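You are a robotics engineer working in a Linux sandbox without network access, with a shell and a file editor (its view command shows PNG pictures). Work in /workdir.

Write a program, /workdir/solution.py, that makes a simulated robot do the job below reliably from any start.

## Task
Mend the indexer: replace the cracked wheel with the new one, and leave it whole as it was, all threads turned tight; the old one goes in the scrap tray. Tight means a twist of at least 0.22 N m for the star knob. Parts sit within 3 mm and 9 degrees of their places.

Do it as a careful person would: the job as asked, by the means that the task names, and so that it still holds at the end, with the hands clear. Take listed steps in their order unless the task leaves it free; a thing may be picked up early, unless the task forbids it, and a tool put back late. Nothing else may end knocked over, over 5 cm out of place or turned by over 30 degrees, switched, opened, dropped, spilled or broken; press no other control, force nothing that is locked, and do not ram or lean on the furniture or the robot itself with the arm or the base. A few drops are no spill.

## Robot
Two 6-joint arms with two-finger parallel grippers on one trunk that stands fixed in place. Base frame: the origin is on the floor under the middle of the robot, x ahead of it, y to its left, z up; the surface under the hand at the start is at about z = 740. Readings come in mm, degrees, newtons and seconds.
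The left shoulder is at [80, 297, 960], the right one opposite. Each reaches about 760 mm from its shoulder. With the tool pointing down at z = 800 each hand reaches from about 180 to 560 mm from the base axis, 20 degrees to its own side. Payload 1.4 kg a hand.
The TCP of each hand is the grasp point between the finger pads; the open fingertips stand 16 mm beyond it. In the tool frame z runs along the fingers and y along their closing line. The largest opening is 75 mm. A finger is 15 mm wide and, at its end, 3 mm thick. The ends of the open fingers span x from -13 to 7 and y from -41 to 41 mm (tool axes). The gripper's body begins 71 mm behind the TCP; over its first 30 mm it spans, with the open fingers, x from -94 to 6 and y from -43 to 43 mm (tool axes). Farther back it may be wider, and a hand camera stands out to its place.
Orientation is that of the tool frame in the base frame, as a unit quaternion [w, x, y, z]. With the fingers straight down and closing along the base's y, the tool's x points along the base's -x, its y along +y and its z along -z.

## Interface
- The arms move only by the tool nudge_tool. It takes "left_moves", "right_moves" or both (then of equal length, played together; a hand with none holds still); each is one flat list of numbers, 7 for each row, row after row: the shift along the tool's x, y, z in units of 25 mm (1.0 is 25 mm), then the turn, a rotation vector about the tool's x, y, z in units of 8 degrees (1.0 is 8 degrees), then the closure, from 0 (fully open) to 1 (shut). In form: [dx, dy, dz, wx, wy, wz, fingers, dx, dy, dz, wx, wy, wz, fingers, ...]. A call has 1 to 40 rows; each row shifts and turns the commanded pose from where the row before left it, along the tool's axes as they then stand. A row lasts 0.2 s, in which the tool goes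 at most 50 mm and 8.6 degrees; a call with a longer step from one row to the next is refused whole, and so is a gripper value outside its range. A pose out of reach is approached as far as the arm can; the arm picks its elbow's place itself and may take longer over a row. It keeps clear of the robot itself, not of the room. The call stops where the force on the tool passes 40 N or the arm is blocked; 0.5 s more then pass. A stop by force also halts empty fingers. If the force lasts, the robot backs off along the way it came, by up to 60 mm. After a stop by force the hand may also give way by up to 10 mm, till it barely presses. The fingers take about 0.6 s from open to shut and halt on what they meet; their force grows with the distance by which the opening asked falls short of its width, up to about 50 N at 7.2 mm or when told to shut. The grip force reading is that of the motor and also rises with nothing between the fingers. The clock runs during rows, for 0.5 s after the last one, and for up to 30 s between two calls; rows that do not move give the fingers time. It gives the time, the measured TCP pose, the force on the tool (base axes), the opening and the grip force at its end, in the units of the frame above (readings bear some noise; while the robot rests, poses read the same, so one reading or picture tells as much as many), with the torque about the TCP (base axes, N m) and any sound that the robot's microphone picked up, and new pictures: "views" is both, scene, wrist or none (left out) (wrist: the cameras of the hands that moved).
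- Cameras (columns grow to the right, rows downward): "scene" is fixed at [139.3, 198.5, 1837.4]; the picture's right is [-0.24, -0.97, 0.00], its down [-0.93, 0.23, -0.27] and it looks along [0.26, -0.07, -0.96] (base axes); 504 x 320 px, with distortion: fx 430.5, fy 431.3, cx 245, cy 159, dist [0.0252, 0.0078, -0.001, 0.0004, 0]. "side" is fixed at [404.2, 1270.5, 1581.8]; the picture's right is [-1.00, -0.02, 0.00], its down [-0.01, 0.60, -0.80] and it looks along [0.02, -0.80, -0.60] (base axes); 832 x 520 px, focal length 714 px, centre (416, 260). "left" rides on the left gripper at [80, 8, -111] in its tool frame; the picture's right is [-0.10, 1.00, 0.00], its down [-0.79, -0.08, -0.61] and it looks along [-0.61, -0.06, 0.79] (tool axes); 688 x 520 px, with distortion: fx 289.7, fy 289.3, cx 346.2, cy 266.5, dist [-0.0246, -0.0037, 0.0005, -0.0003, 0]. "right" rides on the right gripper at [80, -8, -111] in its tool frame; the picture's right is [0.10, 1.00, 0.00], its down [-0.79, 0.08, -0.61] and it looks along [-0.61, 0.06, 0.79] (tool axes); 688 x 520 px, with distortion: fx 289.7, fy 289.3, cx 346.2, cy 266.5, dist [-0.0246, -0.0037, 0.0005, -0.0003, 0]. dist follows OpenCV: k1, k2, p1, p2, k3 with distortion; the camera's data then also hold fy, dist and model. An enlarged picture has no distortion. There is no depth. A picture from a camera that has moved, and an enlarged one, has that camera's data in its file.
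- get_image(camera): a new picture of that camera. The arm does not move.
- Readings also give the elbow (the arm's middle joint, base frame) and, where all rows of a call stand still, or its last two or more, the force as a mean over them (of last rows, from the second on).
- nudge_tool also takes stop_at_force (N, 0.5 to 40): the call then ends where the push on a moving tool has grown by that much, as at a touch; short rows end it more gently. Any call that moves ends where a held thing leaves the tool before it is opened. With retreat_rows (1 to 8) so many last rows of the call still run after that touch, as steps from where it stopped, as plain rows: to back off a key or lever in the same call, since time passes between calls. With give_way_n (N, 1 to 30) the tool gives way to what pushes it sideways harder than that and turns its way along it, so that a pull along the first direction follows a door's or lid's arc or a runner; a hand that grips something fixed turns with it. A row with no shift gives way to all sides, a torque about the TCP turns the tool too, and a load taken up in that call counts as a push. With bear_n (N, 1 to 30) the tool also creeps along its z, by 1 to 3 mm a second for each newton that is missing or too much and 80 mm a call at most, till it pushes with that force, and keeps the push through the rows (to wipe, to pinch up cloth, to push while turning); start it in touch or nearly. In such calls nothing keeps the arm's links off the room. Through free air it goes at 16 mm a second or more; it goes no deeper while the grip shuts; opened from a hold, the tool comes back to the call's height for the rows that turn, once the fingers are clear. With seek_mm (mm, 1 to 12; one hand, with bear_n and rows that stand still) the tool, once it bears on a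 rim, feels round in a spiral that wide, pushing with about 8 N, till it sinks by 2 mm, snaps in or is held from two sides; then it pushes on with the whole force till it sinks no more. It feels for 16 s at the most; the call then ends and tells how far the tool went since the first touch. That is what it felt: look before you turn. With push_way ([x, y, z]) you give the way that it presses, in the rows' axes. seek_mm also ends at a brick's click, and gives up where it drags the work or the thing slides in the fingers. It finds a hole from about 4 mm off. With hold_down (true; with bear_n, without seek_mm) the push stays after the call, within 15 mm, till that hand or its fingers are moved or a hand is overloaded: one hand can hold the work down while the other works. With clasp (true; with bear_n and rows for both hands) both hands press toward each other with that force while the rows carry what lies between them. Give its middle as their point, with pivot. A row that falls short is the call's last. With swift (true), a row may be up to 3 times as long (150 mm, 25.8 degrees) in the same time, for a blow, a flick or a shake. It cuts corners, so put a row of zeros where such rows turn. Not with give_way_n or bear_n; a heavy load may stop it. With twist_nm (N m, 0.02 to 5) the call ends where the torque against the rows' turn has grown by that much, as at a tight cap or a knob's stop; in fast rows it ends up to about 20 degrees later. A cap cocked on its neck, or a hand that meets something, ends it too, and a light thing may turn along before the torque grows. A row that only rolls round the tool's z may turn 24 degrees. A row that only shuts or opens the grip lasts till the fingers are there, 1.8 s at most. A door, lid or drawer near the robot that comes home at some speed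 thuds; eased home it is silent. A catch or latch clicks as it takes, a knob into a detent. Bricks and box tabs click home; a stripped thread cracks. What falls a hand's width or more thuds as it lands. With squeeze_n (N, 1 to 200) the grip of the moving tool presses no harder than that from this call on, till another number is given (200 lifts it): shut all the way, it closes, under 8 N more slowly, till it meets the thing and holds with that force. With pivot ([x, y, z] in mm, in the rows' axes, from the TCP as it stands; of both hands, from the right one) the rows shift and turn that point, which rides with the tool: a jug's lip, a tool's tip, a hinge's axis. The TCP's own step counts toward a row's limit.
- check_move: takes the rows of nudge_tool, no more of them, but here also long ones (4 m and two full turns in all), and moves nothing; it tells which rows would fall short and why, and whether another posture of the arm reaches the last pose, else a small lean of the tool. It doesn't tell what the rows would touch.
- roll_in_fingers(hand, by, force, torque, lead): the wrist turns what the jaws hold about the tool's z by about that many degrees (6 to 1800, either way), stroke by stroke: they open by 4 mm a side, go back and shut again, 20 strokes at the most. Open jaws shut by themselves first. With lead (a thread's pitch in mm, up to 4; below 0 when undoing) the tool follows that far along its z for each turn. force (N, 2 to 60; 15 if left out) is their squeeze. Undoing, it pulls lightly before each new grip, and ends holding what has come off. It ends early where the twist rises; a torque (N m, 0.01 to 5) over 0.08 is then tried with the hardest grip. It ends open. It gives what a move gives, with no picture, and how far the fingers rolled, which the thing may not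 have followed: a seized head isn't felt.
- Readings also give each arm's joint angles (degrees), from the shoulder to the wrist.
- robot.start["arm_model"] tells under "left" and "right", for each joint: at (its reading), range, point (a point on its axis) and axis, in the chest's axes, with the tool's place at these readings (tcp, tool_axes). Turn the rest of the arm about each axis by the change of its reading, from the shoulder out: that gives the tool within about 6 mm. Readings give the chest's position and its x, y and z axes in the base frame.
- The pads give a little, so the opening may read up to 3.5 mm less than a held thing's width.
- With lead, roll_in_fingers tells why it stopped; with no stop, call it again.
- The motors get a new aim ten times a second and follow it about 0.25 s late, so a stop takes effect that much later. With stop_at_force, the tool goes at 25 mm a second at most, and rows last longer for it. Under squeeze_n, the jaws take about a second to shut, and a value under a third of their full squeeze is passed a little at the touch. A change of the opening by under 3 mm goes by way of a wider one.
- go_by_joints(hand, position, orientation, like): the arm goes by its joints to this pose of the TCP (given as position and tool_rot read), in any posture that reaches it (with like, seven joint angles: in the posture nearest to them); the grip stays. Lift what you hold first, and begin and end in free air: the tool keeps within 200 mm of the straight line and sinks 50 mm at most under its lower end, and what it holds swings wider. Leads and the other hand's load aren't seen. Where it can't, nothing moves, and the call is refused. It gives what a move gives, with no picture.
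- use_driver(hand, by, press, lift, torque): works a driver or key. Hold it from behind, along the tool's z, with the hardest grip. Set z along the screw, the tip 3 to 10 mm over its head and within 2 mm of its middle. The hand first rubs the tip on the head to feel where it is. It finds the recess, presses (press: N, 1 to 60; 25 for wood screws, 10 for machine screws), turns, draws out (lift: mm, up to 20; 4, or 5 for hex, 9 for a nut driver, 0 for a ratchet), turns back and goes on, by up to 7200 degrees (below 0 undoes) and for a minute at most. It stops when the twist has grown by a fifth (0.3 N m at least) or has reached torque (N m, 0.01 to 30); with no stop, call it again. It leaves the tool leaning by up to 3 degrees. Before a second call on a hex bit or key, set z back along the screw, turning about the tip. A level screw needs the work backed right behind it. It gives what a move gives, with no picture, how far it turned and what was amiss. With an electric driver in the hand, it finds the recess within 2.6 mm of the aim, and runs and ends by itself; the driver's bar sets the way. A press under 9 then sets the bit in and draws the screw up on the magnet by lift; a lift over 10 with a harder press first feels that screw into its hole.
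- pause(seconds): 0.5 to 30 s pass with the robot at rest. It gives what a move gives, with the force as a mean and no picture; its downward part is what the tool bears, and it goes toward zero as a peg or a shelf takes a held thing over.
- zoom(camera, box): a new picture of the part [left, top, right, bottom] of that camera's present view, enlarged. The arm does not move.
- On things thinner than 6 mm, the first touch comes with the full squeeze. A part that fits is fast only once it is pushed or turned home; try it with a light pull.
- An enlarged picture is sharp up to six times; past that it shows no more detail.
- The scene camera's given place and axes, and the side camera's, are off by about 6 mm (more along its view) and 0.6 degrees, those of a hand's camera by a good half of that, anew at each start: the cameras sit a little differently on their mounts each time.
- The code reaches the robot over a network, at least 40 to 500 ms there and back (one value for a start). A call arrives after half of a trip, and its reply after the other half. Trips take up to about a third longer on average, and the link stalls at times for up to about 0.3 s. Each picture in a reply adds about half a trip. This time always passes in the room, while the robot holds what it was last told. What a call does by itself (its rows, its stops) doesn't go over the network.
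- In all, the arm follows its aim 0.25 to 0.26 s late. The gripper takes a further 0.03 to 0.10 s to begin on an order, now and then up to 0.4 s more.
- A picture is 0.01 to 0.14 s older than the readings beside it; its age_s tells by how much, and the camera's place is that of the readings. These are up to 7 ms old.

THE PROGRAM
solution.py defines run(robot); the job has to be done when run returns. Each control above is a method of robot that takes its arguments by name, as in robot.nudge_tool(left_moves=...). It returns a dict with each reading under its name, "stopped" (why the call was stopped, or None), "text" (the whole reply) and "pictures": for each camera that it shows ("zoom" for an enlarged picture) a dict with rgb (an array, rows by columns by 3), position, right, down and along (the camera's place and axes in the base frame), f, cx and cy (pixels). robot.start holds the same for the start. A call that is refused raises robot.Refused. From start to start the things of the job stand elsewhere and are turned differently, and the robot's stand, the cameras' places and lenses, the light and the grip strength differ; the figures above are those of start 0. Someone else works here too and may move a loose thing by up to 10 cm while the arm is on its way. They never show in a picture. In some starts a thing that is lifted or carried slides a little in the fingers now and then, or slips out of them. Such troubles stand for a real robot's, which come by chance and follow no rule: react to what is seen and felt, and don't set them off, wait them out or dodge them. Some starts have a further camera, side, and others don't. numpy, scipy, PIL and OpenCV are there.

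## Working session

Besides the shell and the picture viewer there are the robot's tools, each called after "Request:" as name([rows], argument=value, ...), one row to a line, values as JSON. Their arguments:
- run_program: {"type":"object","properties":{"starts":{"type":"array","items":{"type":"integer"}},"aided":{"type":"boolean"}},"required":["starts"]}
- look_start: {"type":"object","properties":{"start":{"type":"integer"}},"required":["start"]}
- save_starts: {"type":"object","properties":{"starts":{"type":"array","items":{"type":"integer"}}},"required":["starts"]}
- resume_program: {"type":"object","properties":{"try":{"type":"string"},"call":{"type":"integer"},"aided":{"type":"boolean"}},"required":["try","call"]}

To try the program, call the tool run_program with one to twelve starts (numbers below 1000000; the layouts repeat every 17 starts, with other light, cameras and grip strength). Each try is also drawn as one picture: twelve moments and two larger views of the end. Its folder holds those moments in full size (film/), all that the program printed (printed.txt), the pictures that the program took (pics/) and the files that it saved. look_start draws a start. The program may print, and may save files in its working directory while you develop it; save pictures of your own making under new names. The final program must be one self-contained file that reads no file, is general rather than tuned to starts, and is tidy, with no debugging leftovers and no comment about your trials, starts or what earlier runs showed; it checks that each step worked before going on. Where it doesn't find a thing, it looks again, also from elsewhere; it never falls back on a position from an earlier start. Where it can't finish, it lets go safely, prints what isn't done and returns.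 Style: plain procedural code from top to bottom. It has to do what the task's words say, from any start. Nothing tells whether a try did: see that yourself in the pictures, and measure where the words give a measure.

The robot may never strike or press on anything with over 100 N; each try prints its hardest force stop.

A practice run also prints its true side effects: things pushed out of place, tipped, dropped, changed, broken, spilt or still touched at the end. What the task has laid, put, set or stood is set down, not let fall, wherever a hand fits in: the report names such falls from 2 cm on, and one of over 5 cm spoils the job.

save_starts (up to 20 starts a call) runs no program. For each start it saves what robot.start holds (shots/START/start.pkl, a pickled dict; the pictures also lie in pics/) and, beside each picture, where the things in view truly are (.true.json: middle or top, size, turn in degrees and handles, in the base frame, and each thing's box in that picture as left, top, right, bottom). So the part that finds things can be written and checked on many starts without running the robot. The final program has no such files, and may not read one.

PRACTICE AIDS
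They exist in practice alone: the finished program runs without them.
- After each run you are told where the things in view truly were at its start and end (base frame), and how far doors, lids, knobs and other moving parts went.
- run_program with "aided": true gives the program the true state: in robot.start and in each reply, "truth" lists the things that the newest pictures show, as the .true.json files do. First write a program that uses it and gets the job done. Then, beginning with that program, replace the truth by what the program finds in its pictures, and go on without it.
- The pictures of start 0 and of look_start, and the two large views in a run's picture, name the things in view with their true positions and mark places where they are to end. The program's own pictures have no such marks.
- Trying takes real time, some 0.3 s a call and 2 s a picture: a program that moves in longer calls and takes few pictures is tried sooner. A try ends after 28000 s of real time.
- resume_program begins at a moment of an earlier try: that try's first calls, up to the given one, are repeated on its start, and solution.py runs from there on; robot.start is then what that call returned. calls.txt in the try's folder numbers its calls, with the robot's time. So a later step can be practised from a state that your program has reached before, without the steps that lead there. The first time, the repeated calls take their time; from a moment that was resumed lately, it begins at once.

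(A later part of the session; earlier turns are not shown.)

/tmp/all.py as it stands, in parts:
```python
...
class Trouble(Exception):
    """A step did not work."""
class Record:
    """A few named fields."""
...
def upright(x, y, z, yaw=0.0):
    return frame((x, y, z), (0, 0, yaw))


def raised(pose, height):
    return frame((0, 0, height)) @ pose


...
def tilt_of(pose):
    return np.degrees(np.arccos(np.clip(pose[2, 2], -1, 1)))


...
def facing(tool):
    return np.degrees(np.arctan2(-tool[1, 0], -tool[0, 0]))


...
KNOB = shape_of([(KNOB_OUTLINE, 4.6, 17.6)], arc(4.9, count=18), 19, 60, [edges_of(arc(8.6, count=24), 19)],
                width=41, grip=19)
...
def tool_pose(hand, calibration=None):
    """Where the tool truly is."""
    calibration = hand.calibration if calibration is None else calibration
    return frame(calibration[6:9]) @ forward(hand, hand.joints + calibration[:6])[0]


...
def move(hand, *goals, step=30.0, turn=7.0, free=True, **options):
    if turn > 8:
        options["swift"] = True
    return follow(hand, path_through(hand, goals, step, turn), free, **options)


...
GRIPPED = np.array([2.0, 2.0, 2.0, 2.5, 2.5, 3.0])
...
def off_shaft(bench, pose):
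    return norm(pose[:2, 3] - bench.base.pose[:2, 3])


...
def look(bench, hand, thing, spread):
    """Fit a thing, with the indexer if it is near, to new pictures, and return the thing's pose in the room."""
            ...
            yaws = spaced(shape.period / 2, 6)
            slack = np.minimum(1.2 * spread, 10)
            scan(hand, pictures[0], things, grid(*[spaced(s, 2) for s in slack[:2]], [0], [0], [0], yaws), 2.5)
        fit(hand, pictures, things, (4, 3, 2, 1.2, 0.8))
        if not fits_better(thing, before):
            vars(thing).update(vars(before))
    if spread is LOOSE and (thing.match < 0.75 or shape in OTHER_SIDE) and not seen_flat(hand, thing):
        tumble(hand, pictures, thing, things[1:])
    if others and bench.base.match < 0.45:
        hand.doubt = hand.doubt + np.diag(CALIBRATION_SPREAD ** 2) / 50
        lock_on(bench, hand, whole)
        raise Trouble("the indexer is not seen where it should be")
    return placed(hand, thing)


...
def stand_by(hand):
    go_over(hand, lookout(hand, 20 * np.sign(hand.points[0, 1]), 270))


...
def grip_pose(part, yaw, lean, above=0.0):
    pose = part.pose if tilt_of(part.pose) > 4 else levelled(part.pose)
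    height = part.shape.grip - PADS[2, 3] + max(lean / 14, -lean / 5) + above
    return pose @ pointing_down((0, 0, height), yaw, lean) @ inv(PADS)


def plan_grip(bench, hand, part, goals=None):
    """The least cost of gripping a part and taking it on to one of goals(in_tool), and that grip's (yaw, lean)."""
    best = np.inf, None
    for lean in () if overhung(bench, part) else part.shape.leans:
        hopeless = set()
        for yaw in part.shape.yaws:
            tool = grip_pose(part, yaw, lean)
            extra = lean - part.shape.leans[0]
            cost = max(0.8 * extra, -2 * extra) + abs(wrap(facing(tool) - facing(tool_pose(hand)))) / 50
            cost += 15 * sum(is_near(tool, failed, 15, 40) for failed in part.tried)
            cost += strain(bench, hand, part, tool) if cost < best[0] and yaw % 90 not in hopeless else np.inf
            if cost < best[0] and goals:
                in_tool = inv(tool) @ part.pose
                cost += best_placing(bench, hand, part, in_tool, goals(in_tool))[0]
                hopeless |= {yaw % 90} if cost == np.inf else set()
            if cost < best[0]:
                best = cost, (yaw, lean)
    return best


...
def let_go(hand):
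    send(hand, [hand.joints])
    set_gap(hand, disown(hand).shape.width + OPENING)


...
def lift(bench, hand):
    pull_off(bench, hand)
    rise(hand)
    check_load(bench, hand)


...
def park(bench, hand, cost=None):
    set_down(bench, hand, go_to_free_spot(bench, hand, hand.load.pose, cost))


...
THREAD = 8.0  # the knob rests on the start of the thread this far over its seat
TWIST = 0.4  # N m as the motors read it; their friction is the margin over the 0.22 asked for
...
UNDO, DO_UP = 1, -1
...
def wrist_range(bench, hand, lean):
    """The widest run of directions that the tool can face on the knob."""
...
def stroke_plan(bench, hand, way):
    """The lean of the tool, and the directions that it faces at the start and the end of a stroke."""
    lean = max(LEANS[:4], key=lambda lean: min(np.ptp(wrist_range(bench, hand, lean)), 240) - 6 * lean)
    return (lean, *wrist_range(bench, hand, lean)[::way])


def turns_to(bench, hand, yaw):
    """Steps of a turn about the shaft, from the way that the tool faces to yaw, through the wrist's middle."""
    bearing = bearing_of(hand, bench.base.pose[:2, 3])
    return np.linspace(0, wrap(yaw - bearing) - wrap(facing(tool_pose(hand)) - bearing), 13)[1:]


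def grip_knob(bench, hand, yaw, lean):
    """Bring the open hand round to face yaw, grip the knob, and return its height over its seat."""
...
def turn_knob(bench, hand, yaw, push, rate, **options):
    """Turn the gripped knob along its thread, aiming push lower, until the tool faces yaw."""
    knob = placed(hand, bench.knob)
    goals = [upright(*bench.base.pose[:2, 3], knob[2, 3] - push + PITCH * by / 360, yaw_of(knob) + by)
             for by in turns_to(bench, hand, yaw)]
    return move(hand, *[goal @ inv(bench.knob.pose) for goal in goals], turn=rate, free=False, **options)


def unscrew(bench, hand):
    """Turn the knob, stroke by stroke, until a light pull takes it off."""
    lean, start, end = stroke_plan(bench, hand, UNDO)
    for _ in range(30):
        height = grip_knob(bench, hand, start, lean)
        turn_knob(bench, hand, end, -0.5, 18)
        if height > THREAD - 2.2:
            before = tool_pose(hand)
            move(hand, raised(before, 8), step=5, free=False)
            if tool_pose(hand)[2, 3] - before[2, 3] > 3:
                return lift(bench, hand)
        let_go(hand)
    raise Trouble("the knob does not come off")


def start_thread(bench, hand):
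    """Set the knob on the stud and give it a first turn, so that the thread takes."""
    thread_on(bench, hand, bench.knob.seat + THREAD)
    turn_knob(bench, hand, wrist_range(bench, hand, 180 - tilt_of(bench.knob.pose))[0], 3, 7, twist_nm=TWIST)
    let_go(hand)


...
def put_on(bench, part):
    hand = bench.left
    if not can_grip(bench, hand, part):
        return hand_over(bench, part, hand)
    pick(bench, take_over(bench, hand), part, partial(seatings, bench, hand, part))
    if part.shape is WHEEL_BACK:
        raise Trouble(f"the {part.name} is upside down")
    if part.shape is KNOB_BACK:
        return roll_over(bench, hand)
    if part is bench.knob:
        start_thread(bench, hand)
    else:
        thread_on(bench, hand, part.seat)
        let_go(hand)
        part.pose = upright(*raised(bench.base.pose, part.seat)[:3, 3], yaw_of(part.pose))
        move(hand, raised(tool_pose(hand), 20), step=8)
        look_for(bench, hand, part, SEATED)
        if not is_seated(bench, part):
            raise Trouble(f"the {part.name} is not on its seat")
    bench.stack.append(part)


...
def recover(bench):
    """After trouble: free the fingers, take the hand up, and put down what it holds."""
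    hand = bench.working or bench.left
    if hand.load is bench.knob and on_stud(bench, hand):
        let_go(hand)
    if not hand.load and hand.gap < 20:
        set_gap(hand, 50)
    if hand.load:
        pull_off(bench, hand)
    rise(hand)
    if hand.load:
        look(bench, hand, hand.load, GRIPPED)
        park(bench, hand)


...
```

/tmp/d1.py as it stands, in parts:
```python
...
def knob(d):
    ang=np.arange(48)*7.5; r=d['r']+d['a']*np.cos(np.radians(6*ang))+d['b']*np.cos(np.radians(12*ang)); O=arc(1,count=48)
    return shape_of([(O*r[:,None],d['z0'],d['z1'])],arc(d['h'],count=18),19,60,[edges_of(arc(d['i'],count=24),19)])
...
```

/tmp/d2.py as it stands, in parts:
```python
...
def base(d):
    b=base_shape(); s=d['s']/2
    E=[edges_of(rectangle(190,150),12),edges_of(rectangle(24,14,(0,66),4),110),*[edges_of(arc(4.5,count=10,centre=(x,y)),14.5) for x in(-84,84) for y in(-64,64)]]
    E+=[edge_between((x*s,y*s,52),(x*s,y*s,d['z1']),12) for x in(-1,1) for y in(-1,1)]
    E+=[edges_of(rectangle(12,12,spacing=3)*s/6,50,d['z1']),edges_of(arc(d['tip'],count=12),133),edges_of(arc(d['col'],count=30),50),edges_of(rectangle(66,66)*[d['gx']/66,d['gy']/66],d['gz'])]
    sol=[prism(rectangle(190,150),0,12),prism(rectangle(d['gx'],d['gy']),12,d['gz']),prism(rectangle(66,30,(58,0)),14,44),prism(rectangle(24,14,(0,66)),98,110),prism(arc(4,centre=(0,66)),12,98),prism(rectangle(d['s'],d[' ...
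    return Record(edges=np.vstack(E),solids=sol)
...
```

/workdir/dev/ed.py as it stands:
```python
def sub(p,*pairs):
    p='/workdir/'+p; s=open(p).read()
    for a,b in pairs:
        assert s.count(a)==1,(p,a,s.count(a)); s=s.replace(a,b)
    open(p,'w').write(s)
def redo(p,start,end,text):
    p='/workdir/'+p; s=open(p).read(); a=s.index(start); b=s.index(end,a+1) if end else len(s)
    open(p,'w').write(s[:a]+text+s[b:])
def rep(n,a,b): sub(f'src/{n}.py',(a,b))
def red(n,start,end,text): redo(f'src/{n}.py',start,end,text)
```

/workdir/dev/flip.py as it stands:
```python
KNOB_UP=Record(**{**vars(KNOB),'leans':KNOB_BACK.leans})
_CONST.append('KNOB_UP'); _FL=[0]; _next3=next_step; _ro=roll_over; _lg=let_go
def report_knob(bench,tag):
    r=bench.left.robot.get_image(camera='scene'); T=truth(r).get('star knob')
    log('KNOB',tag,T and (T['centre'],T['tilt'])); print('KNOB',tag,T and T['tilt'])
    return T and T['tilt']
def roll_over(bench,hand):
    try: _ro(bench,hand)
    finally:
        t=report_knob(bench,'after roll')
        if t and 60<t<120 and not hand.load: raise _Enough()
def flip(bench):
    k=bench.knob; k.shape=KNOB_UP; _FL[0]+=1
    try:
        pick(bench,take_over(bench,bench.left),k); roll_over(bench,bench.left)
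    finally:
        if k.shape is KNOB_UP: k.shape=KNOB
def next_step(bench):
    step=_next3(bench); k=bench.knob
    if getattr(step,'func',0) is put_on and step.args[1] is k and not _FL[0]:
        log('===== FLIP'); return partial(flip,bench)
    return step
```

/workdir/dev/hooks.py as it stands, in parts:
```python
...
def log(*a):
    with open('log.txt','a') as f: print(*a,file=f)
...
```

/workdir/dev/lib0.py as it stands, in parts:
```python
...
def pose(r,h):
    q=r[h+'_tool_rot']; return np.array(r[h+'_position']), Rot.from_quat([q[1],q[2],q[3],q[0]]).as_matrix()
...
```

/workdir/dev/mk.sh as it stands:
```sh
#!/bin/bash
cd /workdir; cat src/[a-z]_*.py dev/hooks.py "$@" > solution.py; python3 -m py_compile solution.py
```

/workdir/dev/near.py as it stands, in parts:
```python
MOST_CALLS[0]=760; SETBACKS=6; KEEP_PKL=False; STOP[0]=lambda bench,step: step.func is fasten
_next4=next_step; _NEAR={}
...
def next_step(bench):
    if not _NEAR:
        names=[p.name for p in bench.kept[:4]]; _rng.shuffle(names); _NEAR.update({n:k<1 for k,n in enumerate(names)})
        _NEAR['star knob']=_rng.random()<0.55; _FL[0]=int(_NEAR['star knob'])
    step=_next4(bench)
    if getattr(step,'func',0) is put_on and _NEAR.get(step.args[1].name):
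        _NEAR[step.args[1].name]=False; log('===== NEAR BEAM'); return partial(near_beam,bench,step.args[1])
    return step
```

```bash
cd /workdir; for s in 80 82 108; do echo -- $s; f=runs/034_start$s/log.txt; n=$(grep -n "TROUBLE the left hand cannot reach" $f | cut -d: -f1); sed -n "$((n-9)),$((n+20))p" $f | grep -v "tumble\|lock_on\|STATE\|settle" | sed -E 's/ (crack|washe|pocke|timin|new w|space):[0-9.]+\/[0-9]+//g; s/ +/ /g; s/dT \[[^]]*\]//; s/t=[0-9.]+ l //' | cut -c1-200 | grep -E "turn_knob|unscrew<set_aside|slide_down|TROUBLE|grasp|lift"; done; echo normal; grep -E "turn_knob<unscrew|move<unscrew" runs/034_start80/log.txt | head -16 | sed -E 's/ +/ /g; s/t=[0-9.]+ l //' | cut -c1-150| tail -7
```

```text
-- 80
c582 move<slide_down<thread_on<start_thread [423.4 50.6 895.3] yaw 61 lean 27.0 F [1.8, 1.2, 6.2] Tz 0.03 gap 39.7 
 fit163 look<check_load<slide_down<thread_on  star :1.00/184 index:0.78/120 [422.38 49.65 872.61 150.69 1.98] in [-7.3 0.07 22.02] ERR [-0.5 0. -0.9] 0.6 true tilt 4
c585 move<feel_round<slide_down<thread_on [425.9 53.9 888.9] yaw 60 lean 24.9 F [-6.4, -0.3, -2.3] Tz 0.03 gap 39.7 
c586 move<slide_down<thread_on<start_thread [425.5 51.6 888.1] yaw 60 lean 24.9 F [0.6, 1.3, 2.7] Tz 0.03 gap 39.7 
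 fit164 look<check_load<slide_down<thread_on  star :0.99/183 index:0.75/117 [424.52 49.57 865.1 150.23 0.54] in [-7.19 0.08 21.89] ERR [-0.5 0.6 -0.4] 0.1 true tilt 0
TROUBLE the left hand cannot reach [427. 50. 885.]
c593 set_gap<grip_knob<unscrew<set_aside [423.5 49.1 913.9] yaw -147 lean 0.2 F [2.4, -2.3, 0.2] Tz 0.02 gap 74.4 
c597 move<grip_knob<unscrew<set_aside [425.3 46. 889.5] yaw -147 lean 0.4 F [0.8, -0.2, 2.0] Tz -0.02 gap 74.4 
c601 set_gap<grasp<grip_knob<unscrew [425.3 49.9 883.3] yaw -146 lean 0.2 F [3.8, -4.2, 4.8] Tz 0.0 gap 40.0 
c602 move<turn_knob<unscrew<set_aside [415.6 36.6 883.2] yaw 68 lean 2.0 F [6.2, -2.3, 0.1] Tz -1.49 gap 38.6 
c603 move<unscrew<set_aside<worked [414.6 36.3 888.7] yaw 68 lean 2.1 F [-0.1, 0.2, -3.7] Tz -0.07 gap 38.6 
c604 move<rise<lift<unscrew [412.4 37.6 909.5] yaw 68 lean 2.1 F [-0.5, 0.1, -3.7] Tz 0.04 gap 38.6 
 fit167 look<check_load<lift<unscrew  star :0.29/51 index:0.10/14 [409.33 49.9 891.75 4.57 2.13] in [-1.82 0.72 18.48] ERR [ 16.1 -10.6 0.2] -28.5 true tilt 1
 fit168 look<check_load<lift<unscrew  star :0.48/82 index:0.12/19 [415.15 63.08 901.87 1.56 24.71] in [-15.86 0.45 7.93] ERR [ 8.1 -16.7 9.5] 28.5 true tilt 1
-- 82
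c581 move<slide_down<thread_on<start_thread [407.1 109.5 888.1] yaw 60 lean 25.0 F [-0.2, -0.6, 2.7] Tz 0.0 gap 38.7 
 fit176 look<check_load<slide_down<thread_on  star :0.98/183 index:0.82/131 [403.67 104.85 864.65 44.51 0.47] in [-4.69 -0.46 23.63] ERR [ 0.3 0.1 -0.8] 0.1 true tilt 0
TROUBLE the left hand cannot reach [409. 107. 885.]
c588 set_gap<grip_knob<unscrew<set_aside [402.5 104.2 913.7] yaw -142 lean 0.1 F [5.1, -4.0, -0.1] Tz 0.0 gap 74.9 
c592 move<grip_knob<unscrew<set_aside [403.8 104. 885.2] yaw -142 lean 0.4 F [1.0, -0.7, 2.0] Tz 0.04 gap 74.9 
c595 set_gap<grasp<grip_knob<unscrew [403.1 104.1 884.9] yaw -142 lean 0.3 F [-0.8, -0.3, 4.1] Tz -0.01 gap 39.2 
TROUBLE the star knob slipped out of the left hand
c596 move<turn_knob<unscrew<set_aside [378.5 104.2 894.6] yaw 22 lean 5.0 F [-5.6, 2.8, 0.3] Tz 0.0 gap 0.0 stopped in row 13 (left hand): the held thing left the tool; the commanded pose is now the m
-- 108
c591 move<slide_down<thread_on<start_thread [373.7 226.1 890.3] yaw 46 lean 25.1 F [0.6, 0.1, 4.4] Tz 0.02 gap 38.8 
 fit205 look<check_load<slide_down<thread_on  star :0.75/136 index:0.71/113 [371.73 223.63 868.01 30.2 0.14] in [-6.77 -0.53 21.52] ERR [ 1.8 0.4 -5.5] -0.6 true tilt 1
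TROUBLE the left hand cannot reach [377. 225. 887.]
c598 set_gap<grip_knob<unscrew<set_aside [373.2 225.4 914. ] yaw -125 lean 0.2 F [0.6, -0.3, 0.1] Tz 0.0 gap 74.8 
TROUBLE the star knob is not where it was
normal
c83 move<turn_knob<unscrew<set_aside [423.4 48.1 879.5] yaw 75 lean 0.6 F [3.6, -1.4, -0.9] Tz -0.06 gap 39.7 
c91 move<turn_knob<unscrew<set_aside [423.6 49.4 881.9] yaw 76 lean 0.6 F [5.0, -2.7, 0.4] Tz -0.02 gap 38.9 
c98 move<turn_knob<unscrew<set_aside [423.6 50.2 881. ] yaw 75 lean 0.5 F [3.0, -0.6, 0.4] Tz -0.07 gap 38.8 
c106 move<turn_knob<unscrew<set_aside [423.5 48.1 884.3] yaw 76 lean 0.4 F [6.0, -1.8, 0.0] Tz 0.0 gap 39.6 
c107 move<unscrew<set_aside<worked [423.5 48.4 891. ] yaw 76 lean 0.6 F [-1.6, 1.1, -3.4] Tz 0.04 gap 39.6 
c602 move<turn_knob<unscrew<set_aside [415.6 36.6 883.2] yaw 68 lean 2.0 F [6.2, -2.3, 0.1] Tz -1.49 gap 38.6 
c603 move<unscrew<set_aside<worked [414.6 36.3 888.7] yaw 68 lean 2.1 F [-0.1, 0.2, -3.7] Tz -0.07 gap 38.6 
```

```bash
cd /workdir; for s in 81 83 84 85 86 88; do echo -- $s; grep -E "roll_over|^KNOB" runs/034_start$s/log.txt | grep -E "look_for|^KNOB|let_go<roll" | grep -v "set_gap<let_go" | sed -E 's/ +/ /g; s/dT \[[^]]*\]//; s/t=[0-9.]+ l //; s/\S*<\S*//' | cut -c1-130; done
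```

```text
-- 81
c522  [381.8 417.8 770.7] yaw -45 lean 35.7 F [2.3, 0.0, 0.1] Tz 0.0 gap 39.2 
 fit133   star :0.90/144 [ 375.51 422.79 758.43 -135.19 90.17] ERR [-2.8 -0.8 -1.6] -0.4 true tilt 90
c532  [384.6 415.2 766.1] yaw -45 lean 34.4 F [-4.0, 0.1, 1.0] Tz -0.02 gap 39.4 
KNOB after roll ([394.0, 411.0, 750.0], 180)
c559  [386.5 422.2 769.3] yaw -45 lean 34.9 F [-2.8, -0.1, -0.4] Tz -0.01 gap 39.2 
 fit141   star :0.25/35 [370.58 438.42 764.71 42.83 87.11] ERR [-15.3 15. 15.2] -17.4 true tilt 180
 fit142   star :0.42/62 [384.01 425.86 749.63 45.53 85.2 ] ERR [-1.8 2.5 0.4] -14.7 true tilt 180
KNOB after roll ([397.0, 415.0, 750.0], 180)
c589  [385.1 425.8 774.6] yaw -45 lean 36.6 F [-1.9, -0.2, 0.6] Tz 0.01 gap 38.9 
 fit193   star :0.70/102 [375.74 434.08 765.67 55.2 101.92] ERR [-5.6 4.5 3.7] 10.0 true tilt 90
 fit194   star :0.98/139 [376.71 432.62 762.6 45.39 89.91] ERR [-4.3 3.1 2.6] 0.2 true tilt 90
c600  [385.2 423.1 769.8] yaw -46 lean 35.1 F [-1.9, 0.5, 0.2] Tz 0.03 gap 38.9 
KNOB after roll ([391.0, 419.0, 750.0], 0)
-- 83
c527  [341. 206.6 767.5] yaw 15 lean 34.7 F [2.5, -0.4, 0.1] Tz 0.02 gap 39.3 
 fit144   star :0.25/37 [325.92 202.33 759.57 -75.69 90.18] ERR [17.2 7.3 9.5] -16.3 true tilt 0
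 fit145   star :0.30/45 [328.96 197.17 759.59 117.29 92.64] ERR [20.3 1.7 9.2] -3.3 true tilt 0
KNOB after roll ([319.0, 204.0, 750.0], 0)
-- 84
c538  [358.9 324.6 766.4] yaw 45 lean 34.6 F [0.7, 0.5, 1.0] Tz -0.01 gap 40.0 
 fit134   star :0.40/62 [349.39 317.13 759.98 -43.46 89.33] ERR [0.2 0.7 0.1] -1.3 true tilt 90
 fit135   star :0.92/145 [348.87 318.29 760.1 -42.59 89.15] ERR [-0.4 2. 0.2] -0.4 true tilt 90
c551  [362.9 326.1 763.8] yaw 44 lean 32.6 F [0.2, 0.5, -0.1] Tz -0.04 gap 39.5 
KNOB after roll ([355.0, 312.0, 750.0], 180)
c578  [384.3 239.9 765.5] yaw 45 lean 33.7 F [0.0, -0.9, -0.5] Tz 0.05 gap 39.2 
 fit149   star :0.30/43 [372.26 228.05 759.61 -47.39 90.03] ERR [-4.2 -0.8 9.6] -15.2 true tilt 180
 fit150   star :0.33/42 [372.82 222.4 772.36 -93.03 97.57] ERR [-4.2 -6. 21.1] -0.9 true tilt 180
KNOB after roll ([381.0, 232.0, 750.0], 180)
c607  [378.3 233.4 769.8] yaw 46 lean 35.9 F [1.8, 0.5, 0.3] Tz -0.04 gap 39.2 
 fit159   star :0.84/123 [373.32 224.76 761.65 -43.42 89.57] ERR [0.6 0.2 1.7] 1.7 true tilt 90
c618  [382.7 233.3 761.6] yaw 46 lean 34.6 F [1.4, -0.4, 0.0] Tz 0.02 gap 39.4 
KNOB after roll ([383.0, 229.0, 750.0], 0)
-- 85
c519  [293.6 382. 768.7] yaw 60 lean 35.4 F [0.2, 0.6, 0.9] Tz -0.02 gap 39.0 
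 fit156   star :0.90/142 [290.34 371.98 759.72 -30.28 89.11] ERR [-2.1 0.4 -0.1] -0.9 true tilt 90
c530  [298.6 383.6 764.4] yaw 59 lean 32.7 F [-1.9, -0.9, -0.3] Tz 0.0 gap 39.9 
KNOB after roll ([298.0, 382.0, 750.0], 180)
c557  [295.1 264.6 765.5] yaw 45 lean 34.2 F [-1.0, 0.1, 0.5] Tz 0.02 gap 40.1 
 fit164   star :0.17/26 [284.41 255.01 755.85 -43.3 88.72] ERR [-6.4 -0.1 6.1] 0.0 true tilt 180
 fit165   star :0.41/57 [285.92 254.77 749.14 -38.37 80.65] ERR [-5.1 -0.4 0.7] 5.0 true tilt 180
KNOB after roll ([298.0, 265.0, 750.0], 180)
c586  [310.3 301.1 770.8] yaw 45 lean 35.5 F [-0.7, 0.1, -1.0] Tz -0.03 gap 40.1 
 fit194   star :0.28/43 [296.06 290.07 764.63 -43.66 88.13] ERR [-4.2 -9.4 4.9] 0.7 true tilt 90
 fit195   star :0.96/144 [301.13 298.34 760.59 -43.97 89.11] ERR [ 0.7 -0.9 0.7] 0.4 true tilt 90
c596  [313.4 306.6 762.2] yaw 44 lean 33.3 F [-0.4, -1.1, 0.1] Tz 0.0 gap 39.3 
KNOB after roll ([318.0, 310.0, 750.0], 0)
-- 86
c586  [330.6 242.8 766.3] yaw 30 lean 34.5 F [-1.4, -0.1, -0.5] Tz -0.01 gap 40.5 
 fit143   star :0.11/17 [317.44 235.58 760.04 -62.91 92.57] ERR [17.9 10.2 9.6] -27.7 true tilt 0
 fit144   star :0.21/31 [311.01 238.31 764.92 -66.65 92.59] ERR [11.9 12.3 14.5] 28.5 true tilt 0
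KNOB after roll ([306.0, 221.0, 750.0], 0)
-- 88
c543  [323. 300.5 768.2] yaw -30 lean 35.1 F [3.5, -1.3, 0.0] Tz 0.03 gap 40.2 
 fit159   star :0.25/37 [311.36 304.56 762.1 50.67 94.41] ERR [ 24.6 -17.2 11.4] -15.8 true tilt 0
 fit160   star :0.27/35 [303.41 298.83 757.78 76.68 83.76] ERR [ 16.8 -22.8 8.8] 10.2 true tilt 0
KNOB after roll ([295.0, 319.0, 750.0], 0)
```

```bash
cd /workdir; python3 - <<'E'
import sys; sys.path.insert(0,'dev')
from ed import *
s=open('src/h_job.py').read()
a=s.index('def unscrew(bench, hand):'); b=s.index('def start_thread(')
s=s[:a]+'''def comes_off(hand):
    """Try the gripped knob with a light pull."""
    before = tool_pose(hand)
    move(hand, raised(before, 8), step=5, free=False)
    return tool_pose(hand)[2, 3] - before[2, 3] > 3


def unscrew(bench, hand):
    """Turn the knob, stroke by stroke, until a pull takes it off; one that is found high up is pulled first."""
    lean, start, end = stroke_plan(bench, hand, UNDO)
    for stroke in range(30):
        high = grip_knob(bench, hand, start, lean) > THREAD - 2.2
        if not high:
            turn_knob(bench, hand, end, -0.5, 18)
        elif stroke:
            turn_knob(bench, hand, end, -0.5, 10, twist_nm=TWIST)
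        if high and comes_off(hand):
            return lift(bench, hand)
        let_go(hand)
    raise Trouble("the knob does not come off")


'''+s[b:]
open('src/h_job.py','w').write(s)
rep('h_job','180 - tilt_of(bench.knob.pose))[0]','lean_on(bench.knob))[0]')
rep('h_job','''        return roll_over(bench, hand)
''','''        return roll_over(bench, hand)
    if lean_on(part) < -8:  # such a grip gives too poor a view for threading, so take it anew elsewhere
        return park(bench, hand)
''')
rep('h_job','''    if hand.load:
        look(bench, hand, hand.load, GRIPPED)
''','''    if hand.load:
        stand_by(hand)
        look(bench, hand, hand.load, GRIPPED)
''')
rep('g_handle','''def plan_grip(bench, hand, part, goals=None):''','''def lean_on(part):
    """The lean of the tool on a part that it holds."""
    return -np.degrees(np.arcsin(part.pose[0, 2]))


def plan_grip(bench, hand, part, goals=None):''')
rep('f_bench','''    if others and bench.base.match < 0.45:''','''    if others and bench.base.match < 0.45 and off_shaft(bench, tool_pose(hand)) < 80:''')
E
cat src/[a-z]_*.py > /tmp/all.py; python3 dev/names.py /tmp/all.py | grep -v "unused local"
python3 - <<'E'
exec(open('/tmp/all.py').read())
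p=Record(shape=KNOB,pose=upright(300,0,740,20))
for l in (-24,0,16):
    q=Record(pose=inv(grip_pose(p,30,l))@p.pose); print(l,round(lean_on(q),1))
E
cat > dev/engaged.py <<'E'
_to=thread_on; _EN=[0]
def thread_on(bench,hand,rest):
    _to(bench,hand,rest)
    if hand.load is bench.knob and not _EN[0]:
        _EN[0]=1; by=[0,0,40,120][int(_rng.integers(4))]; print('ENGAGED',by); log('ENGAGED',by)
        end=wrist_range(bench,hand,lean_on(bench.knob))[0]
        if by: turn_knob(bench,hand,facing(tool_pose(hand))+max(-by,turns_to(bench,hand,end)[-1]),3,7,twist_nm=TWIST)
        raise Trouble('dev: stop on the stud')
E
sed -i "s/_rng.random()<0.55; _FL\[0\]=int(_NEAR\['star knob'\])/True; _FL[0]=1/; s/MOST_CALLS\[0\]=760/MOST_CALLS[0]=860/" dev/near.py
find runs/034_* -name "fit*.jpg" -delete; rm -rf runs/034_*/pics; mkdir -p dev/old/src_035; cp src/* dev/old/src_035/; dev/mk.sh dev/flip.py dev/near.py dev/engaged.py
```

```text
unused {'run'}
long [] lines 1746
-24 -24.0
0 0.0
16 16.0
```

Request:
run_program(starts=[108,72,76,80,81,82,83,84,85,86,88,94], aided=true)

```text
start 108: the program ran to its end; ended at 670 s after 391 calls; force stops 2, the hardest at 40 N; side effects: none; picture: runs/035_start108/film.png
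truly, at the start (base frame, mm): indexer base middle [373.0, 224.0, 806.0], turned -75.0 degrees; new wheel middle [385.0, 447.0, 753.0], turned 80.0 degrees; pocket wheel middle [373.0, 224.0, 830.0], turned -75.0 degrees; timing cam middle [373.0, 224.0, 845.0], turned -75.0 degrees; clamp washer middle [373.0, 224.0, 854.0], turned -75.0 degrees; star knob middle [373.0, 224.0, 867.0], turned -75.0 degrees; cracked wheel middle [373.0, 224.0, 799.0], turned -75.0 degrees; scrap tray top [336.0, -22.0, 744.0], turned -89.0 degrees; scrap tray middle [336.0, -22.0, 754.0], turned -89.0 degrees; spares tray middle [387.0, 474.0, 745.0], turned -107.0 degrees; indexer leaflet middle [656.0, 170.0, 873.0], turned -98.0 degrees
truly, at the end (base frame, mm): indexer base middle [373.0, 224.0, 806.0], turned -75.0 degrees; new wheel middle [372.0, 224.0, 799.0], turned 15.0 degrees; wheel spacer middle [373.0, 224.0, 815.0], turned 106.0 degrees; pocket wheel middle [195.0, 288.0, 749.0], turned -61.0 degrees; timing cam middle [511.0, 259.0, 745.0], turned -15.0 degrees; clamp washer middle [302.0, 366.0, 744.0], turned -45.0 degrees; star knob middle [505.0, 337.0, 750.0], turned -106.0 degrees; cracked wheel middle [332.0, -20.0, 753.0], turned -1.0 degrees; scrap tray top [336.0, -22.0, 744.0], turned -89.0 degrees; spares tray middle [387.0, 474.0, 745.0], turned -107.0 degrees; indexer leaflet middle [656.0, 170.0, 873.0], turned -98.0 degrees; scrap tray middle [336.0, -22.0, 754.0], turned -89.0 degrees
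Trouble: the left hand falls short of [199. 301. 814.]
Trouble: the pocket wheel is not where it was
Trouble: the left hand falls short of [189. 290. 797.]
Trouble: the right hand cannot get at the pocket wheel
Trouble: the right hand cannot get at the pocket wheel
Trouble: the right hand cannot get at the pocket wheel
Trouble: the right hand cannot get at the pocket wheel
Trouble: the right hand cannot get at the pocket wheel
Not done: the pocket wheel is not on the shaft, the timing cam is not on the shaft, the washer is not on the shaft, the star knob is not on the shaft

start 72: the program ran to its end; ended at 895 s after 663 calls; force stops 0; side effects: none; picture: runs/035_start72/film.png
truly, at the start (base frame, mm): indexer base middle [416.0, 225.0, 806.0], turned -105.0 degrees; new wheel middle [386.0, 460.0, 753.0], turned 32.0 degrees; pocket wheel middle [416.0, 225.0, 830.0], turned -105.0 degrees; timing cam middle [416.0, 225.0, 845.0], turned -105.0 degrees; clamp washer middle [416.0, 225.0, 854.0], turned -105.0 degrees; star knob middle [416.0, 225.0, 867.0], turned -105.0 degrees; cracked wheel middle [416.0, 225.0, 799.0], turned -105.0 degrees; scrap tray top [358.0, -46.0, 744.0], turned -97.0 degrees; scrap tray middle [358.0, -46.0, 754.0], turned -97.0 degrees; spares tray middle [380.0, 487.0, 745.0], turned -61.0 degrees
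truly, at the end (base frame, mm): indexer base middle [416.0, 225.0, 806.0], turned -105.0 degrees; new wheel middle [416.0, 225.0, 799.0], turned 166.0 degrees; pocket wheel middle [416.0, 225.0, 830.0], turned 76.0 degrees; timing cam middle [416.0, 225.0, 845.0], turned -105.0 degrees; clamp washer middle [415.0, 225.0, 854.0], turned -135.0 degrees; star knob middle [416.0, 225.0, 875.0], turned 87.0 degrees; cracked wheel middle [346.0, -42.0, 753.0], turned -135.0 degrees; scrap tray top [358.0, -46.0, 744.0], turned -97.0 degrees; spares tray middle [380.0, 487.0, 745.0], turned -61.0 degrees; scrap tray middle [358.0, -46.0, 754.0], turned -97.0 degrees
NEAR pocket wheel [244. 140.]
Trouble: the pocket wheel is not where it was
NEAR star knob [212. 336.]
Trouble: the star knob is not where it was
Trouble: the star knob is not where it was
ENGAGED 40
Trouble: dev: stop on the stud
stopped early
The indexer is mended.

start 76: the program ran to its end; ended at 1213 s after 698 calls; force stops 0; side effects: none; picture: runs/035_start76/film.png
truly, at the start (base frame, mm): indexer base middle [481.0, 110.0, 806.0], turned -124.0 degrees; new wheel middle [571.0, 470.0, 753.0], turned -77.0 degrees; wheel spacer middle [481.0, 110.0, 815.0], turned -124.0 degrees; pocket wheel middle [481.0, 110.0, 830.0], turned -124.0 degrees; timing cam middle [481.0, 110.0, 845.0], turned -124.0 degrees; clamp washer middle [481.0, 110.0, 854.0], turned -124.0 degrees; star knob middle [481.0, 110.0, 867.0], turned -124.0 degrees; cracked wheel middle [481.0, 110.0, 799.0], turned -124.0 degrees; scrap tray top [550.0, -134.0, 744.0], turned -73.0 degrees; scrap tray middle [550.0, -134.0, 754.0], turned -73.0 degrees; spares tray middle [572.0, 478.0, 745.0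], turned -55.0 degrees
truly, at the end (base frame, mm): indexer base middle [481.0, 110.0, 806.0], turned -124.0 degrees; new wheel middle [481.0, 110.0, 799.0], turned -124.0 degrees; wheel spacer middle [481.0, 110.0, 815.0], turned 150.0 degrees; pocket wheel middle [481.0, 110.0, 830.0], turned 146.0 degrees; timing cam middle [480.0, 110.0, 845.0], turned -124.0 degrees; clamp washer middle [480.0, 110.0, 854.0], turned -10.0 degrees; star knob middle [481.0, 110.0, 874.0], turned -151.0 degrees; cracked wheel middle [550.0, -135.0, 753.0], turned 165.0 degrees; scrap tray top [550.0, -134.0, 744.0], turned -73.0 degrees; spares tray middle [572.0, 478.0, 745.0], turned -55.0 degrees; scrap tray middle [550.0, -134.0, 754.0], turned -73.0 degrees
NEAR pocket wheel [588. 252.]
Trouble: the pocket wheel is not where it was
NEAR star knob [308. 424.]
Trouble: the star knob is not where it was
ENGAGED 40
Trouble: dev: stop on the stud
stopped early
The indexer is mended.

start 80: the program ran to its end; ended at 889 s after 607 calls; force stops 0; side effects: none; picture: runs/035_start80/film.png
truly, at the start (base frame, mm): indexer base middle [426.0, 52.0, 806.0], turned -44.0 degrees; new wheel middle [401.0, 329.0, 753.0], turned 158.0 degrees; pocket wheel middle [426.0, 52.0, 830.0], turned -44.0 degrees; timing cam middle [426.0, 52.0, 845.0], turned -44.0 degrees; clamp washer middle [426.0, 52.0, 854.0], turned -44.0 degrees; star knob middle [426.0, 52.0, 867.0], turned -44.0 degrees; cracked wheel middle [426.0, 52.0, 799.0], turned -44.0 degrees; scrap tray top [407.0, -219.0, 744.0], turned -105.0 degrees; scrap tray middle [407.0, -219.0, 754.0], turned -105.0 degrees; spares tray middle [428.0, 309.0, 745.0], turned -80.0 degrees
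truly, at the end (base frame, mm): indexer base middle [426.0, 52.0, 806.0], turned -44.0 degrees; new wheel middle [426.0, 52.0, 799.0], turned 45.0 degrees; wheel spacer middle [426.0, 52.0, 815.0], turned 46.0 degrees; pocket wheel middle [426.0, 52.0, 830.0], turned -44.0 degrees; timing cam middle [426.0, 52.0, 845.0], turned -44.0 degrees; clamp washer middle [426.0, 52.0, 854.0], turned -104.0 degrees; star knob middle [231.0, 153.0, 750.0], turned -135.0 degrees; cracked wheel middle [407.0, -220.0, 753.0], turned -75.0 degrees; scrap tray top [407.0, -219.0, 744.0], turned -105.0 degrees; spares tray middle [428.0, 309.0, 745.0], turned -80.0 degrees; scrap tray middle [407.0, -219.0, 754.0], turned -105.0 degrees
NEAR pocket wheel [244. 428.]
Trouble: the pocket wheel is not where it was
NEAR star knob [208. 248.]
Trouble: the star knob is not where it was
Trouble: the left hand falls short of [230. 146. 789.]
Trouble: the left hand falls short of [218. 148. 786.]
Trouble: the left hand falls short of [227. 149. 792.]
Trouble: the left hand falls short of [222. 146. 787.]
Trouble: the left hand falls short of [224. 147. 787.]
Trouble: the star knob is not where it was
Not done: the star knob is not on the shaft

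start 81: the program ran to its end; ended at 1172 s after 713 calls; force stops 0; side effects: none; picture: runs/035_start81/film.png
truly, at the start (base frame, mm): indexer base middle [358.0, 26.0, 806.0], turned -141.0 degrees; new wheel middle [351.0, 265.0, 753.0], turned 15.0 degrees; pocket wheel middle [358.0, 26.0, 830.0], turned -141.0 degrees; timing cam middle [358.0, 26.0, 845.0], turned -141.0 degrees; clamp washer middle [358.0, 26.0, 854.0], turned -141.0 degrees; star knob middle [358.0, 26.0, 867.0], turned -141.0 degrees; cracked wheel middle [358.0, 26.0, 799.0], turned -141.0 degrees; scrap tray top [406.0, -250.0, 744.0], turned -79.0 degrees; scrap tray middle [406.0, -250.0, 754.0], turned -79.0 degrees; spares tray middle [384.0, 263.0, 745.0], turned -78.0 degrees; indexer leaflet middle [664.0, -6.0, 873.0], turned -88.0 degrees
truly, at the end (base frame, mm): indexer base middle [358.0, 26.0, 806.0], turned -141.0 degrees; new wheel middle [358.0, 25.0, 799.0], turned 39.0 degrees; pocket wheel middle [358.0, 26.0, 830.0], turned -142.0 degrees; timing cam middle [358.0, 26.0, 845.0], turned -141.0 degrees; clamp washer middle [358.0, 26.0, 854.0], turned -166.0 degrees; star knob middle [358.0, 26.0, 874.0], turned 55.0 degrees; cracked wheel middle [400.0, -252.0, 753.0], turned 74.0 degrees; scrap tray top [406.0, -250.0, 744.0], turned -79.0 degrees; spares tray middle [384.0, 263.0, 745.0], turned -78.0 degrees; scrap tray middle [406.0, -250.0, 754.0], turned -79.0 degrees
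NEAR spacer [200. 312.]
Trouble: the spacer is not where it was
NEAR star knob [200. 244.]
Trouble: the star knob is not where it was
ENGAGED 40
Trouble: dev: stop on the stud
stopped early
The indexer is mended.

start 82: the program ran to its end; ended at 925 s after 668 calls; force stops 0; side effects: none; picture: runs/035_start82/film.png
truly, at the start (base frame, mm): indexer base middle [402.0, 105.0, 806.0], turned -53.0 degrees; new wheel middle [381.0, 442.0, 753.0], turned 23.0 degrees; pocket wheel middle [402.0, 105.0, 830.0], turned -53.0 degrees; timing cam middle [402.0, 105.0, 845.0], turned -53.0 degrees; clamp washer middle [402.0, 105.0, 854.0], turned -53.0 degrees; star knob middle [402.0, 105.0, 867.0], turned -53.0 degrees; cracked wheel middle [402.0, 105.0, 799.0], turned -53.0 degrees; scrap tray top [548.0, -239.0, 744.0], turned -93.0 degrees; spares tray middle [389.0, 421.0, 745.0], turned -118.0 degrees; scrap tray middle [548.0, -239.0, 754.0], turned -93.0 degrees
truly, at the end (base frame, mm): indexer base middle [402.0, 105.0, 806.0], turned -53.0 degrees; new wheel middle [402.0, 106.0, 799.0], turned -143.0 degrees; pocket wheel middle [402.0, 106.0, 830.0], turned 127.0 degrees; timing cam middle [402.0, 105.0, 845.0], turned -54.0 degrees; clamp washer middle [402.0, 105.0, 854.0], turned -104.0 degrees; star knob middle [402.0, 105.0, 874.0], turned 70.0 degrees; cracked wheel middle [535.0, -241.0, 753.0], turned -104.0 degrees; scrap tray top [548.0, -239.0, 744.0], turned -93.0 degrees; spares tray middle [389.0, 421.0, 745.0], turned -118.0 degrees; scrap tray middle [548.0, -239.0, 754.0], turned -93.0 degrees
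NEAR pocket wheel [244. 316.]
Trouble: the pocket wheel is not where it was
NEAR star knob [212. 360.]
Trouble: the star knob is not where it was
ENGAGED 120
Trouble: dev: stop on the stud
stopped early
The indexer is mended.

start 83: the program ran to its end; ended at 1035 s after 713 calls; force stops 0; side effects: none; picture: runs/035_start83/film.png
truly, at the start (base frame, mm): indexer base middle [342.0, 44.0, 806.0], turned -41.0 degrees; new wheel middle [462.0, 282.0, 753.0], turned 167.0 degrees; pocket wheel middle [342.0, 44.0, 830.0], turned -41.0 degrees; timing cam middle [342.0, 44.0, 845.0], turned -41.0 degrees; clamp washer middle [342.0, 44.0, 854.0], turned -41.0 degrees; star knob middle [342.0, 44.0, 867.0], turned -41.0 degrees; cracked wheel middle [342.0, 44.0, 799.0], turned -41.0 degrees; scrap tray top [414.0, -280.0, 744.0], turned -70.0 degrees; scrap tray middle [414.0, -280.0, 754.0], turned -70.0 degrees; spares tray middle [461.0, 310.0, 745.0], turned -102.0 degrees
truly, at the end (base frame, mm): indexer base middle [342.0, 44.0, 806.0], turned -40.0 degrees; new wheel middle [342.0, 44.0, 799.0], turned 49.0 degrees; pocket wheel middle [343.0, 44.0, 830.0], turned -41.0 degrees; timing cam middle [342.0, 44.0, 845.0], turned 140.0 degrees; clamp washer middle [343.0, 44.0, 854.0], turned 46.0 degrees; star knob middle [342.0, 44.0, 874.0], turned 71.0 degrees; cracked wheel middle [420.0, -285.0, 753.0], turned -179.0 degrees; scrap tray top [414.0, -280.0, 744.0], turned -70.0 degrees; scrap tray middle [414.0, -280.0, 754.0], turned -70.0 degrees; spares tray middle [461.0, 310.0, 745.0], turned -102.0 degrees
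NEAR timing cam [212. 264.]
Trouble: the timing cam is not where it was
NEAR star knob [208. 332.]
Trouble: the star knob is not where it was
ENGAGED 120
Trouble: dev: stop on the stud
stopped early
The indexer is mended.

start 84: the program ran to its end; ended at 980 s after 691 calls; force stops 0; side effects: none; picture: runs/035_start84/film.png
truly, at the start (base frame, mm): indexer base middle [390.0, 54.0, 806.0], turned -122.0 degrees; new wheel middle [498.0, 310.0, 753.0], turned -52.0 degrees; pocket wheel middle [390.0, 54.0, 830.0], turned -122.0 degrees; timing cam middle [390.0, 54.0, 845.0], turned -122.0 degrees; clamp washer middle [390.0, 54.0, 854.0], turned -122.0 degrees; star knob middle [390.0, 54.0, 867.0], turned -122.0 degrees; cracked wheel middle [390.0, 54.0, 799.0], turned -122.0 degrees; scrap tray top [474.0, -224.0, 744.0], turned -57.0 degrees; scrap tray middle [474.0, -224.0, 754.0], turned -57.0 degrees; spares tray middle [511.0, 331.0, 745.0], turned -94.0 degrees
truly, at the end (base frame, mm): indexer base middle [390.0, 54.0, 806.0], turned -122.0 degrees; new wheel middle [390.0, 54.0, 799.0], turned 148.0 degrees; pocket wheel middle [389.0, 54.0, 830.0], turned -122.0 degrees; timing cam middle [390.0, 54.0, 845.0], turned 149.0 degrees; clamp washer middle [390.0, 54.0, 854.0], turned -60.0 degrees; star knob middle [390.0, 54.0, 874.0], turned -28.0 degrees; cracked wheel middle [470.0, -226.0, 753.0], turned 105.0 degrees; scrap tray top [474.0, -224.0, 744.0], turned -57.0 degrees; spares tray middle [511.0, 331.0, 745.0], turned -94.0 degrees; scrap tray middle [474.0, -224.0, 754.0], turned -57.0 degrees
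NEAR timing cam [264. 300.]
Trouble: the timing cam is not where it was
NEAR star knob [260. 260.]
Trouble: the star knob is not where it was
ENGAGED 120
Trouble: dev: stop on the stud
stopped early
The indexer is mended.

start 85: the program ran to its end; ended at 962 s after 678 calls; force stops 0; side effects: none; picture: runs/035_start85/film.png
truly, at the start (base frame, mm): indexer base middle [424.0, 162.0, 806.0], turned -104.0 degrees; new wheel middle [401.0, 530.0, 753.0], turned -135.0 degrees; pocket wheel middle [424.0, 162.0, 830.0], turned -104.0 degrees; timing cam middle [424.0, 162.0, 845.0], turned -104.0 degrees; clamp washer middle [424.0, 162.0, 854.0], turned -104.0 degrees; star knob middle [424.0, 162.0, 867.0], turned -104.0 degrees; cracked wheel middle [424.0, 162.0, 799.0], turned -104.0 degrees; scrap tray top [449.0, -80.0, 744.0], turned -88.0 degrees; scrap tray middle [449.0, -80.0, 754.0], turned -88.0 degrees; spares tray middle [426.0, 502.0, 745.0], turned -100.0 degrees; indexer leaflet middle [717.0, 188.0, 873.0], turned -108.0 degrees
truly, at the end (base frame, mm): indexer base middle [424.0, 162.0, 806.0], turned -104.0 degrees; new wheel middle [424.0, 162.0, 799.0], turned 166.0 degrees; pocket wheel middle [424.0, 162.0, 830.0], turned -104.0 degrees; timing cam middle [424.0, 163.0, 845.0], turned -104.0 degrees; clamp washer middle [424.0, 162.0, 854.0], turned -75.0 degrees; star knob middle [424.0, 162.0, 874.0], turned 137.0 degrees; cracked wheel middle [451.0, -85.0, 753.0], turned -135.0 degrees; scrap tray top [449.0, -80.0, 744.0], turned -88.0 degrees; spares tray middle [426.0, 502.0, 745.0], turned -100.0 degrees; scrap tray middle [449.0, -80.0, 754.0], turned -88.0 degrees
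NEAR washer [208. 216.]
Trouble: the washer is not where it was
NEAR star knob [212. 436.]
Trouble: the star knob is not where it was
ENGAGED 0
Trouble: dev: stop on the stud
stopped early
The indexer is mended.

start 86: the program ran to its end; ended at 907 s after 643 calls; force stops 0; side effects: none; picture: runs/035_start86/film.png
truly, at the start (base frame, mm): indexer base middle [349.0, 62.0, 806.0], turned -91.0 degrees; new wheel middle [366.0, 245.0, 749.0], turned 38.0 degrees; pocket wheel middle [349.0, 62.0, 830.0], turned -91.0 degrees; timing cam middle [349.0, 62.0, 845.0], turned -91.0 degrees; clamp washer middle [349.0, 62.0, 854.0], turned -91.0 degrees; star knob middle [349.0, 62.0, 867.0], turned -91.0 degrees; cracked wheel middle [349.0, 62.0, 799.0], turned -91.0 degrees; scrap tray top [399.0, -202.0, 744.0], turned -87.0 degrees; scrap tray middle [399.0, -202.0, 754.0], turned -87.0 degrees; spares tray middle [368.0, 413.0, 745.0], turned -82.0 degrees
truly, at the end (base frame, mm): indexer base middle [349.0, 61.0, 806.0], turned -91.0 degrees; new wheel middle [349.0, 62.0, 799.0], turned -91.0 degrees; pocket wheel middle [349.0, 62.0, 830.0], turned -91.0 degrees; timing cam middle [349.0, 61.0, 845.0], turned -91.0 degrees; clamp washer middle [349.0, 62.0, 854.0], turned -121.0 degrees; star knob middle [349.0, 61.0, 874.0], turned 119.0 degrees; cracked wheel middle [398.0, -213.0, 753.0], turned 120.0 degrees; scrap tray top [399.0, -202.0, 744.0], turned -87.0 degrees; spares tray middle [368.0, 413.0, 745.0], turned -82.0 degrees; scrap tray middle [399.0, -202.0, 754.0], turned -87.0 degrees
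no near spot
NEAR star knob [200. 304.]
Trouble: the star knob is not where it was
ENGAGED 40
Trouble: dev: stop on the stud
stopped early
The indexer is mended.

start 88: the program ran to its end; ended at 1400 s after 860 calls; force stops 0; side effects: none; picture: runs/035_start88/film.png
truly, at the start (base frame, mm): indexer base middle [459.0, 99.0, 806.0], turned -127.0 degrees; new wheel middle [515.0, 463.0, 753.0], turned -54.0 degrees; pocket wheel middle [459.0, 99.0, 830.0], turned -127.0 degrees; timing cam middle [459.0, 99.0, 845.0], turned -127.0 degrees; clamp washer middle [459.0, 99.0, 854.0], turned -127.0 degrees; star knob middle [459.0, 99.0, 867.0], turned -127.0 degrees; cracked wheel middle [459.0, 99.0, 799.0], turned -127.0 degrees; scrap tray top [467.0, -145.0, 744.0], turned -86.0 degrees; scrap tray middle [467.0, -145.0, 754.0], turned -86.0 degrees
truly, at the end (base frame, mm): indexer base middle [459.0, 99.0, 806.0], turned -127.0 degrees; new wheel middle [374.0, 380.0, 749.0], turned -14.0 degrees; wheel spacer middle [416.0, 239.0, 746.0], turned 145.0 degrees; pocket wheel middle [532.0, 274.0, 749.0], turned 1.0 degrees; timing cam middle [309.0, 135.0, 745.0], turned 60.0 degrees; clamp washer middle [441.0, 285.0, 744.0], turned -165.0 degrees; star knob middle [358.0, 225.0, 750.0], turned -44.0 degrees; cracked wheel middle [469.0, -150.0, 753.0], turned -180.0 degrees; scrap tray top [467.0, -146.0, 744.0], turned -86.0 degrees; spares tray middle [539.0, 470.0, 745.0], turned -81.0 degrees; scrap tray middle [467.0, -146.0, 754.0], turned -86.0 degrees
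NEAR timing cam [304. 132.]
CALL BUDGET USED UP

start 94: the program ran to its end; ended at 1051 s after 753 calls; force stops 0; side effects: none; picture: runs/035_start94/film.png
truly, at the start (base frame, mm): indexer base middle [310.0, 81.0, 806.0], turned -41.0 degrees; new wheel middle [418.0, 410.0, 753.0], turned -78.0 degrees; pocket wheel middle [310.0, 81.0, 830.0], turned -41.0 degrees; timing cam middle [310.0, 81.0, 845.0], turned -41.0 degrees; clamp washer middle [310.0, 81.0, 854.0], turned -41.0 degrees; star knob middle [310.0, 81.0, 867.0], turned -41.0 degrees; cracked wheel middle [310.0, 81.0, 799.0], turned -41.0 degrees; scrap tray top [361.0, -150.0, 744.0], turned -98.0 degrees; scrap tray middle [361.0, -150.0, 754.0], turned -98.0 degrees; spares tray middle [410.0, 408.0, 745.0], turned -78.0 degrees
truly, at the end (base frame, mm): indexer base middle [310.0, 81.0, 806.0], turned -41.0 degrees; new wheel middle [310.0, 81.0, 799.0], turned 138.0 degrees; pocket wheel middle [310.0, 80.0, 830.0], turned -132.0 degrees; timing cam middle [310.0, 81.0, 845.0], turned -42.0 degrees; clamp washer middle [310.0, 81.0, 854.0], turned -62.0 degrees; star knob middle [310.0, 81.0, 874.0], turned 55.0 degrees; cracked wheel middle [364.0, -154.0, 753.0], turned 178.0 degrees; scrap tray top [361.0, -150.0, 744.0], turned -98.0 degrees; spares tray middle [410.0, 408.0, 745.0], turned -78.0 degrees; scrap tray middle [361.0, -150.0, 754.0], turned -98.0 degrees
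Trouble: the pocket wheel is not where it was
NEAR star knob [200. 272.]
Trouble: the star knob is not where it was
Trouble: the star knob slipped out of the left hand
ENGAGED 120
Trouble: dev: stop on the stud
stopped early
The indexer is mended.
```

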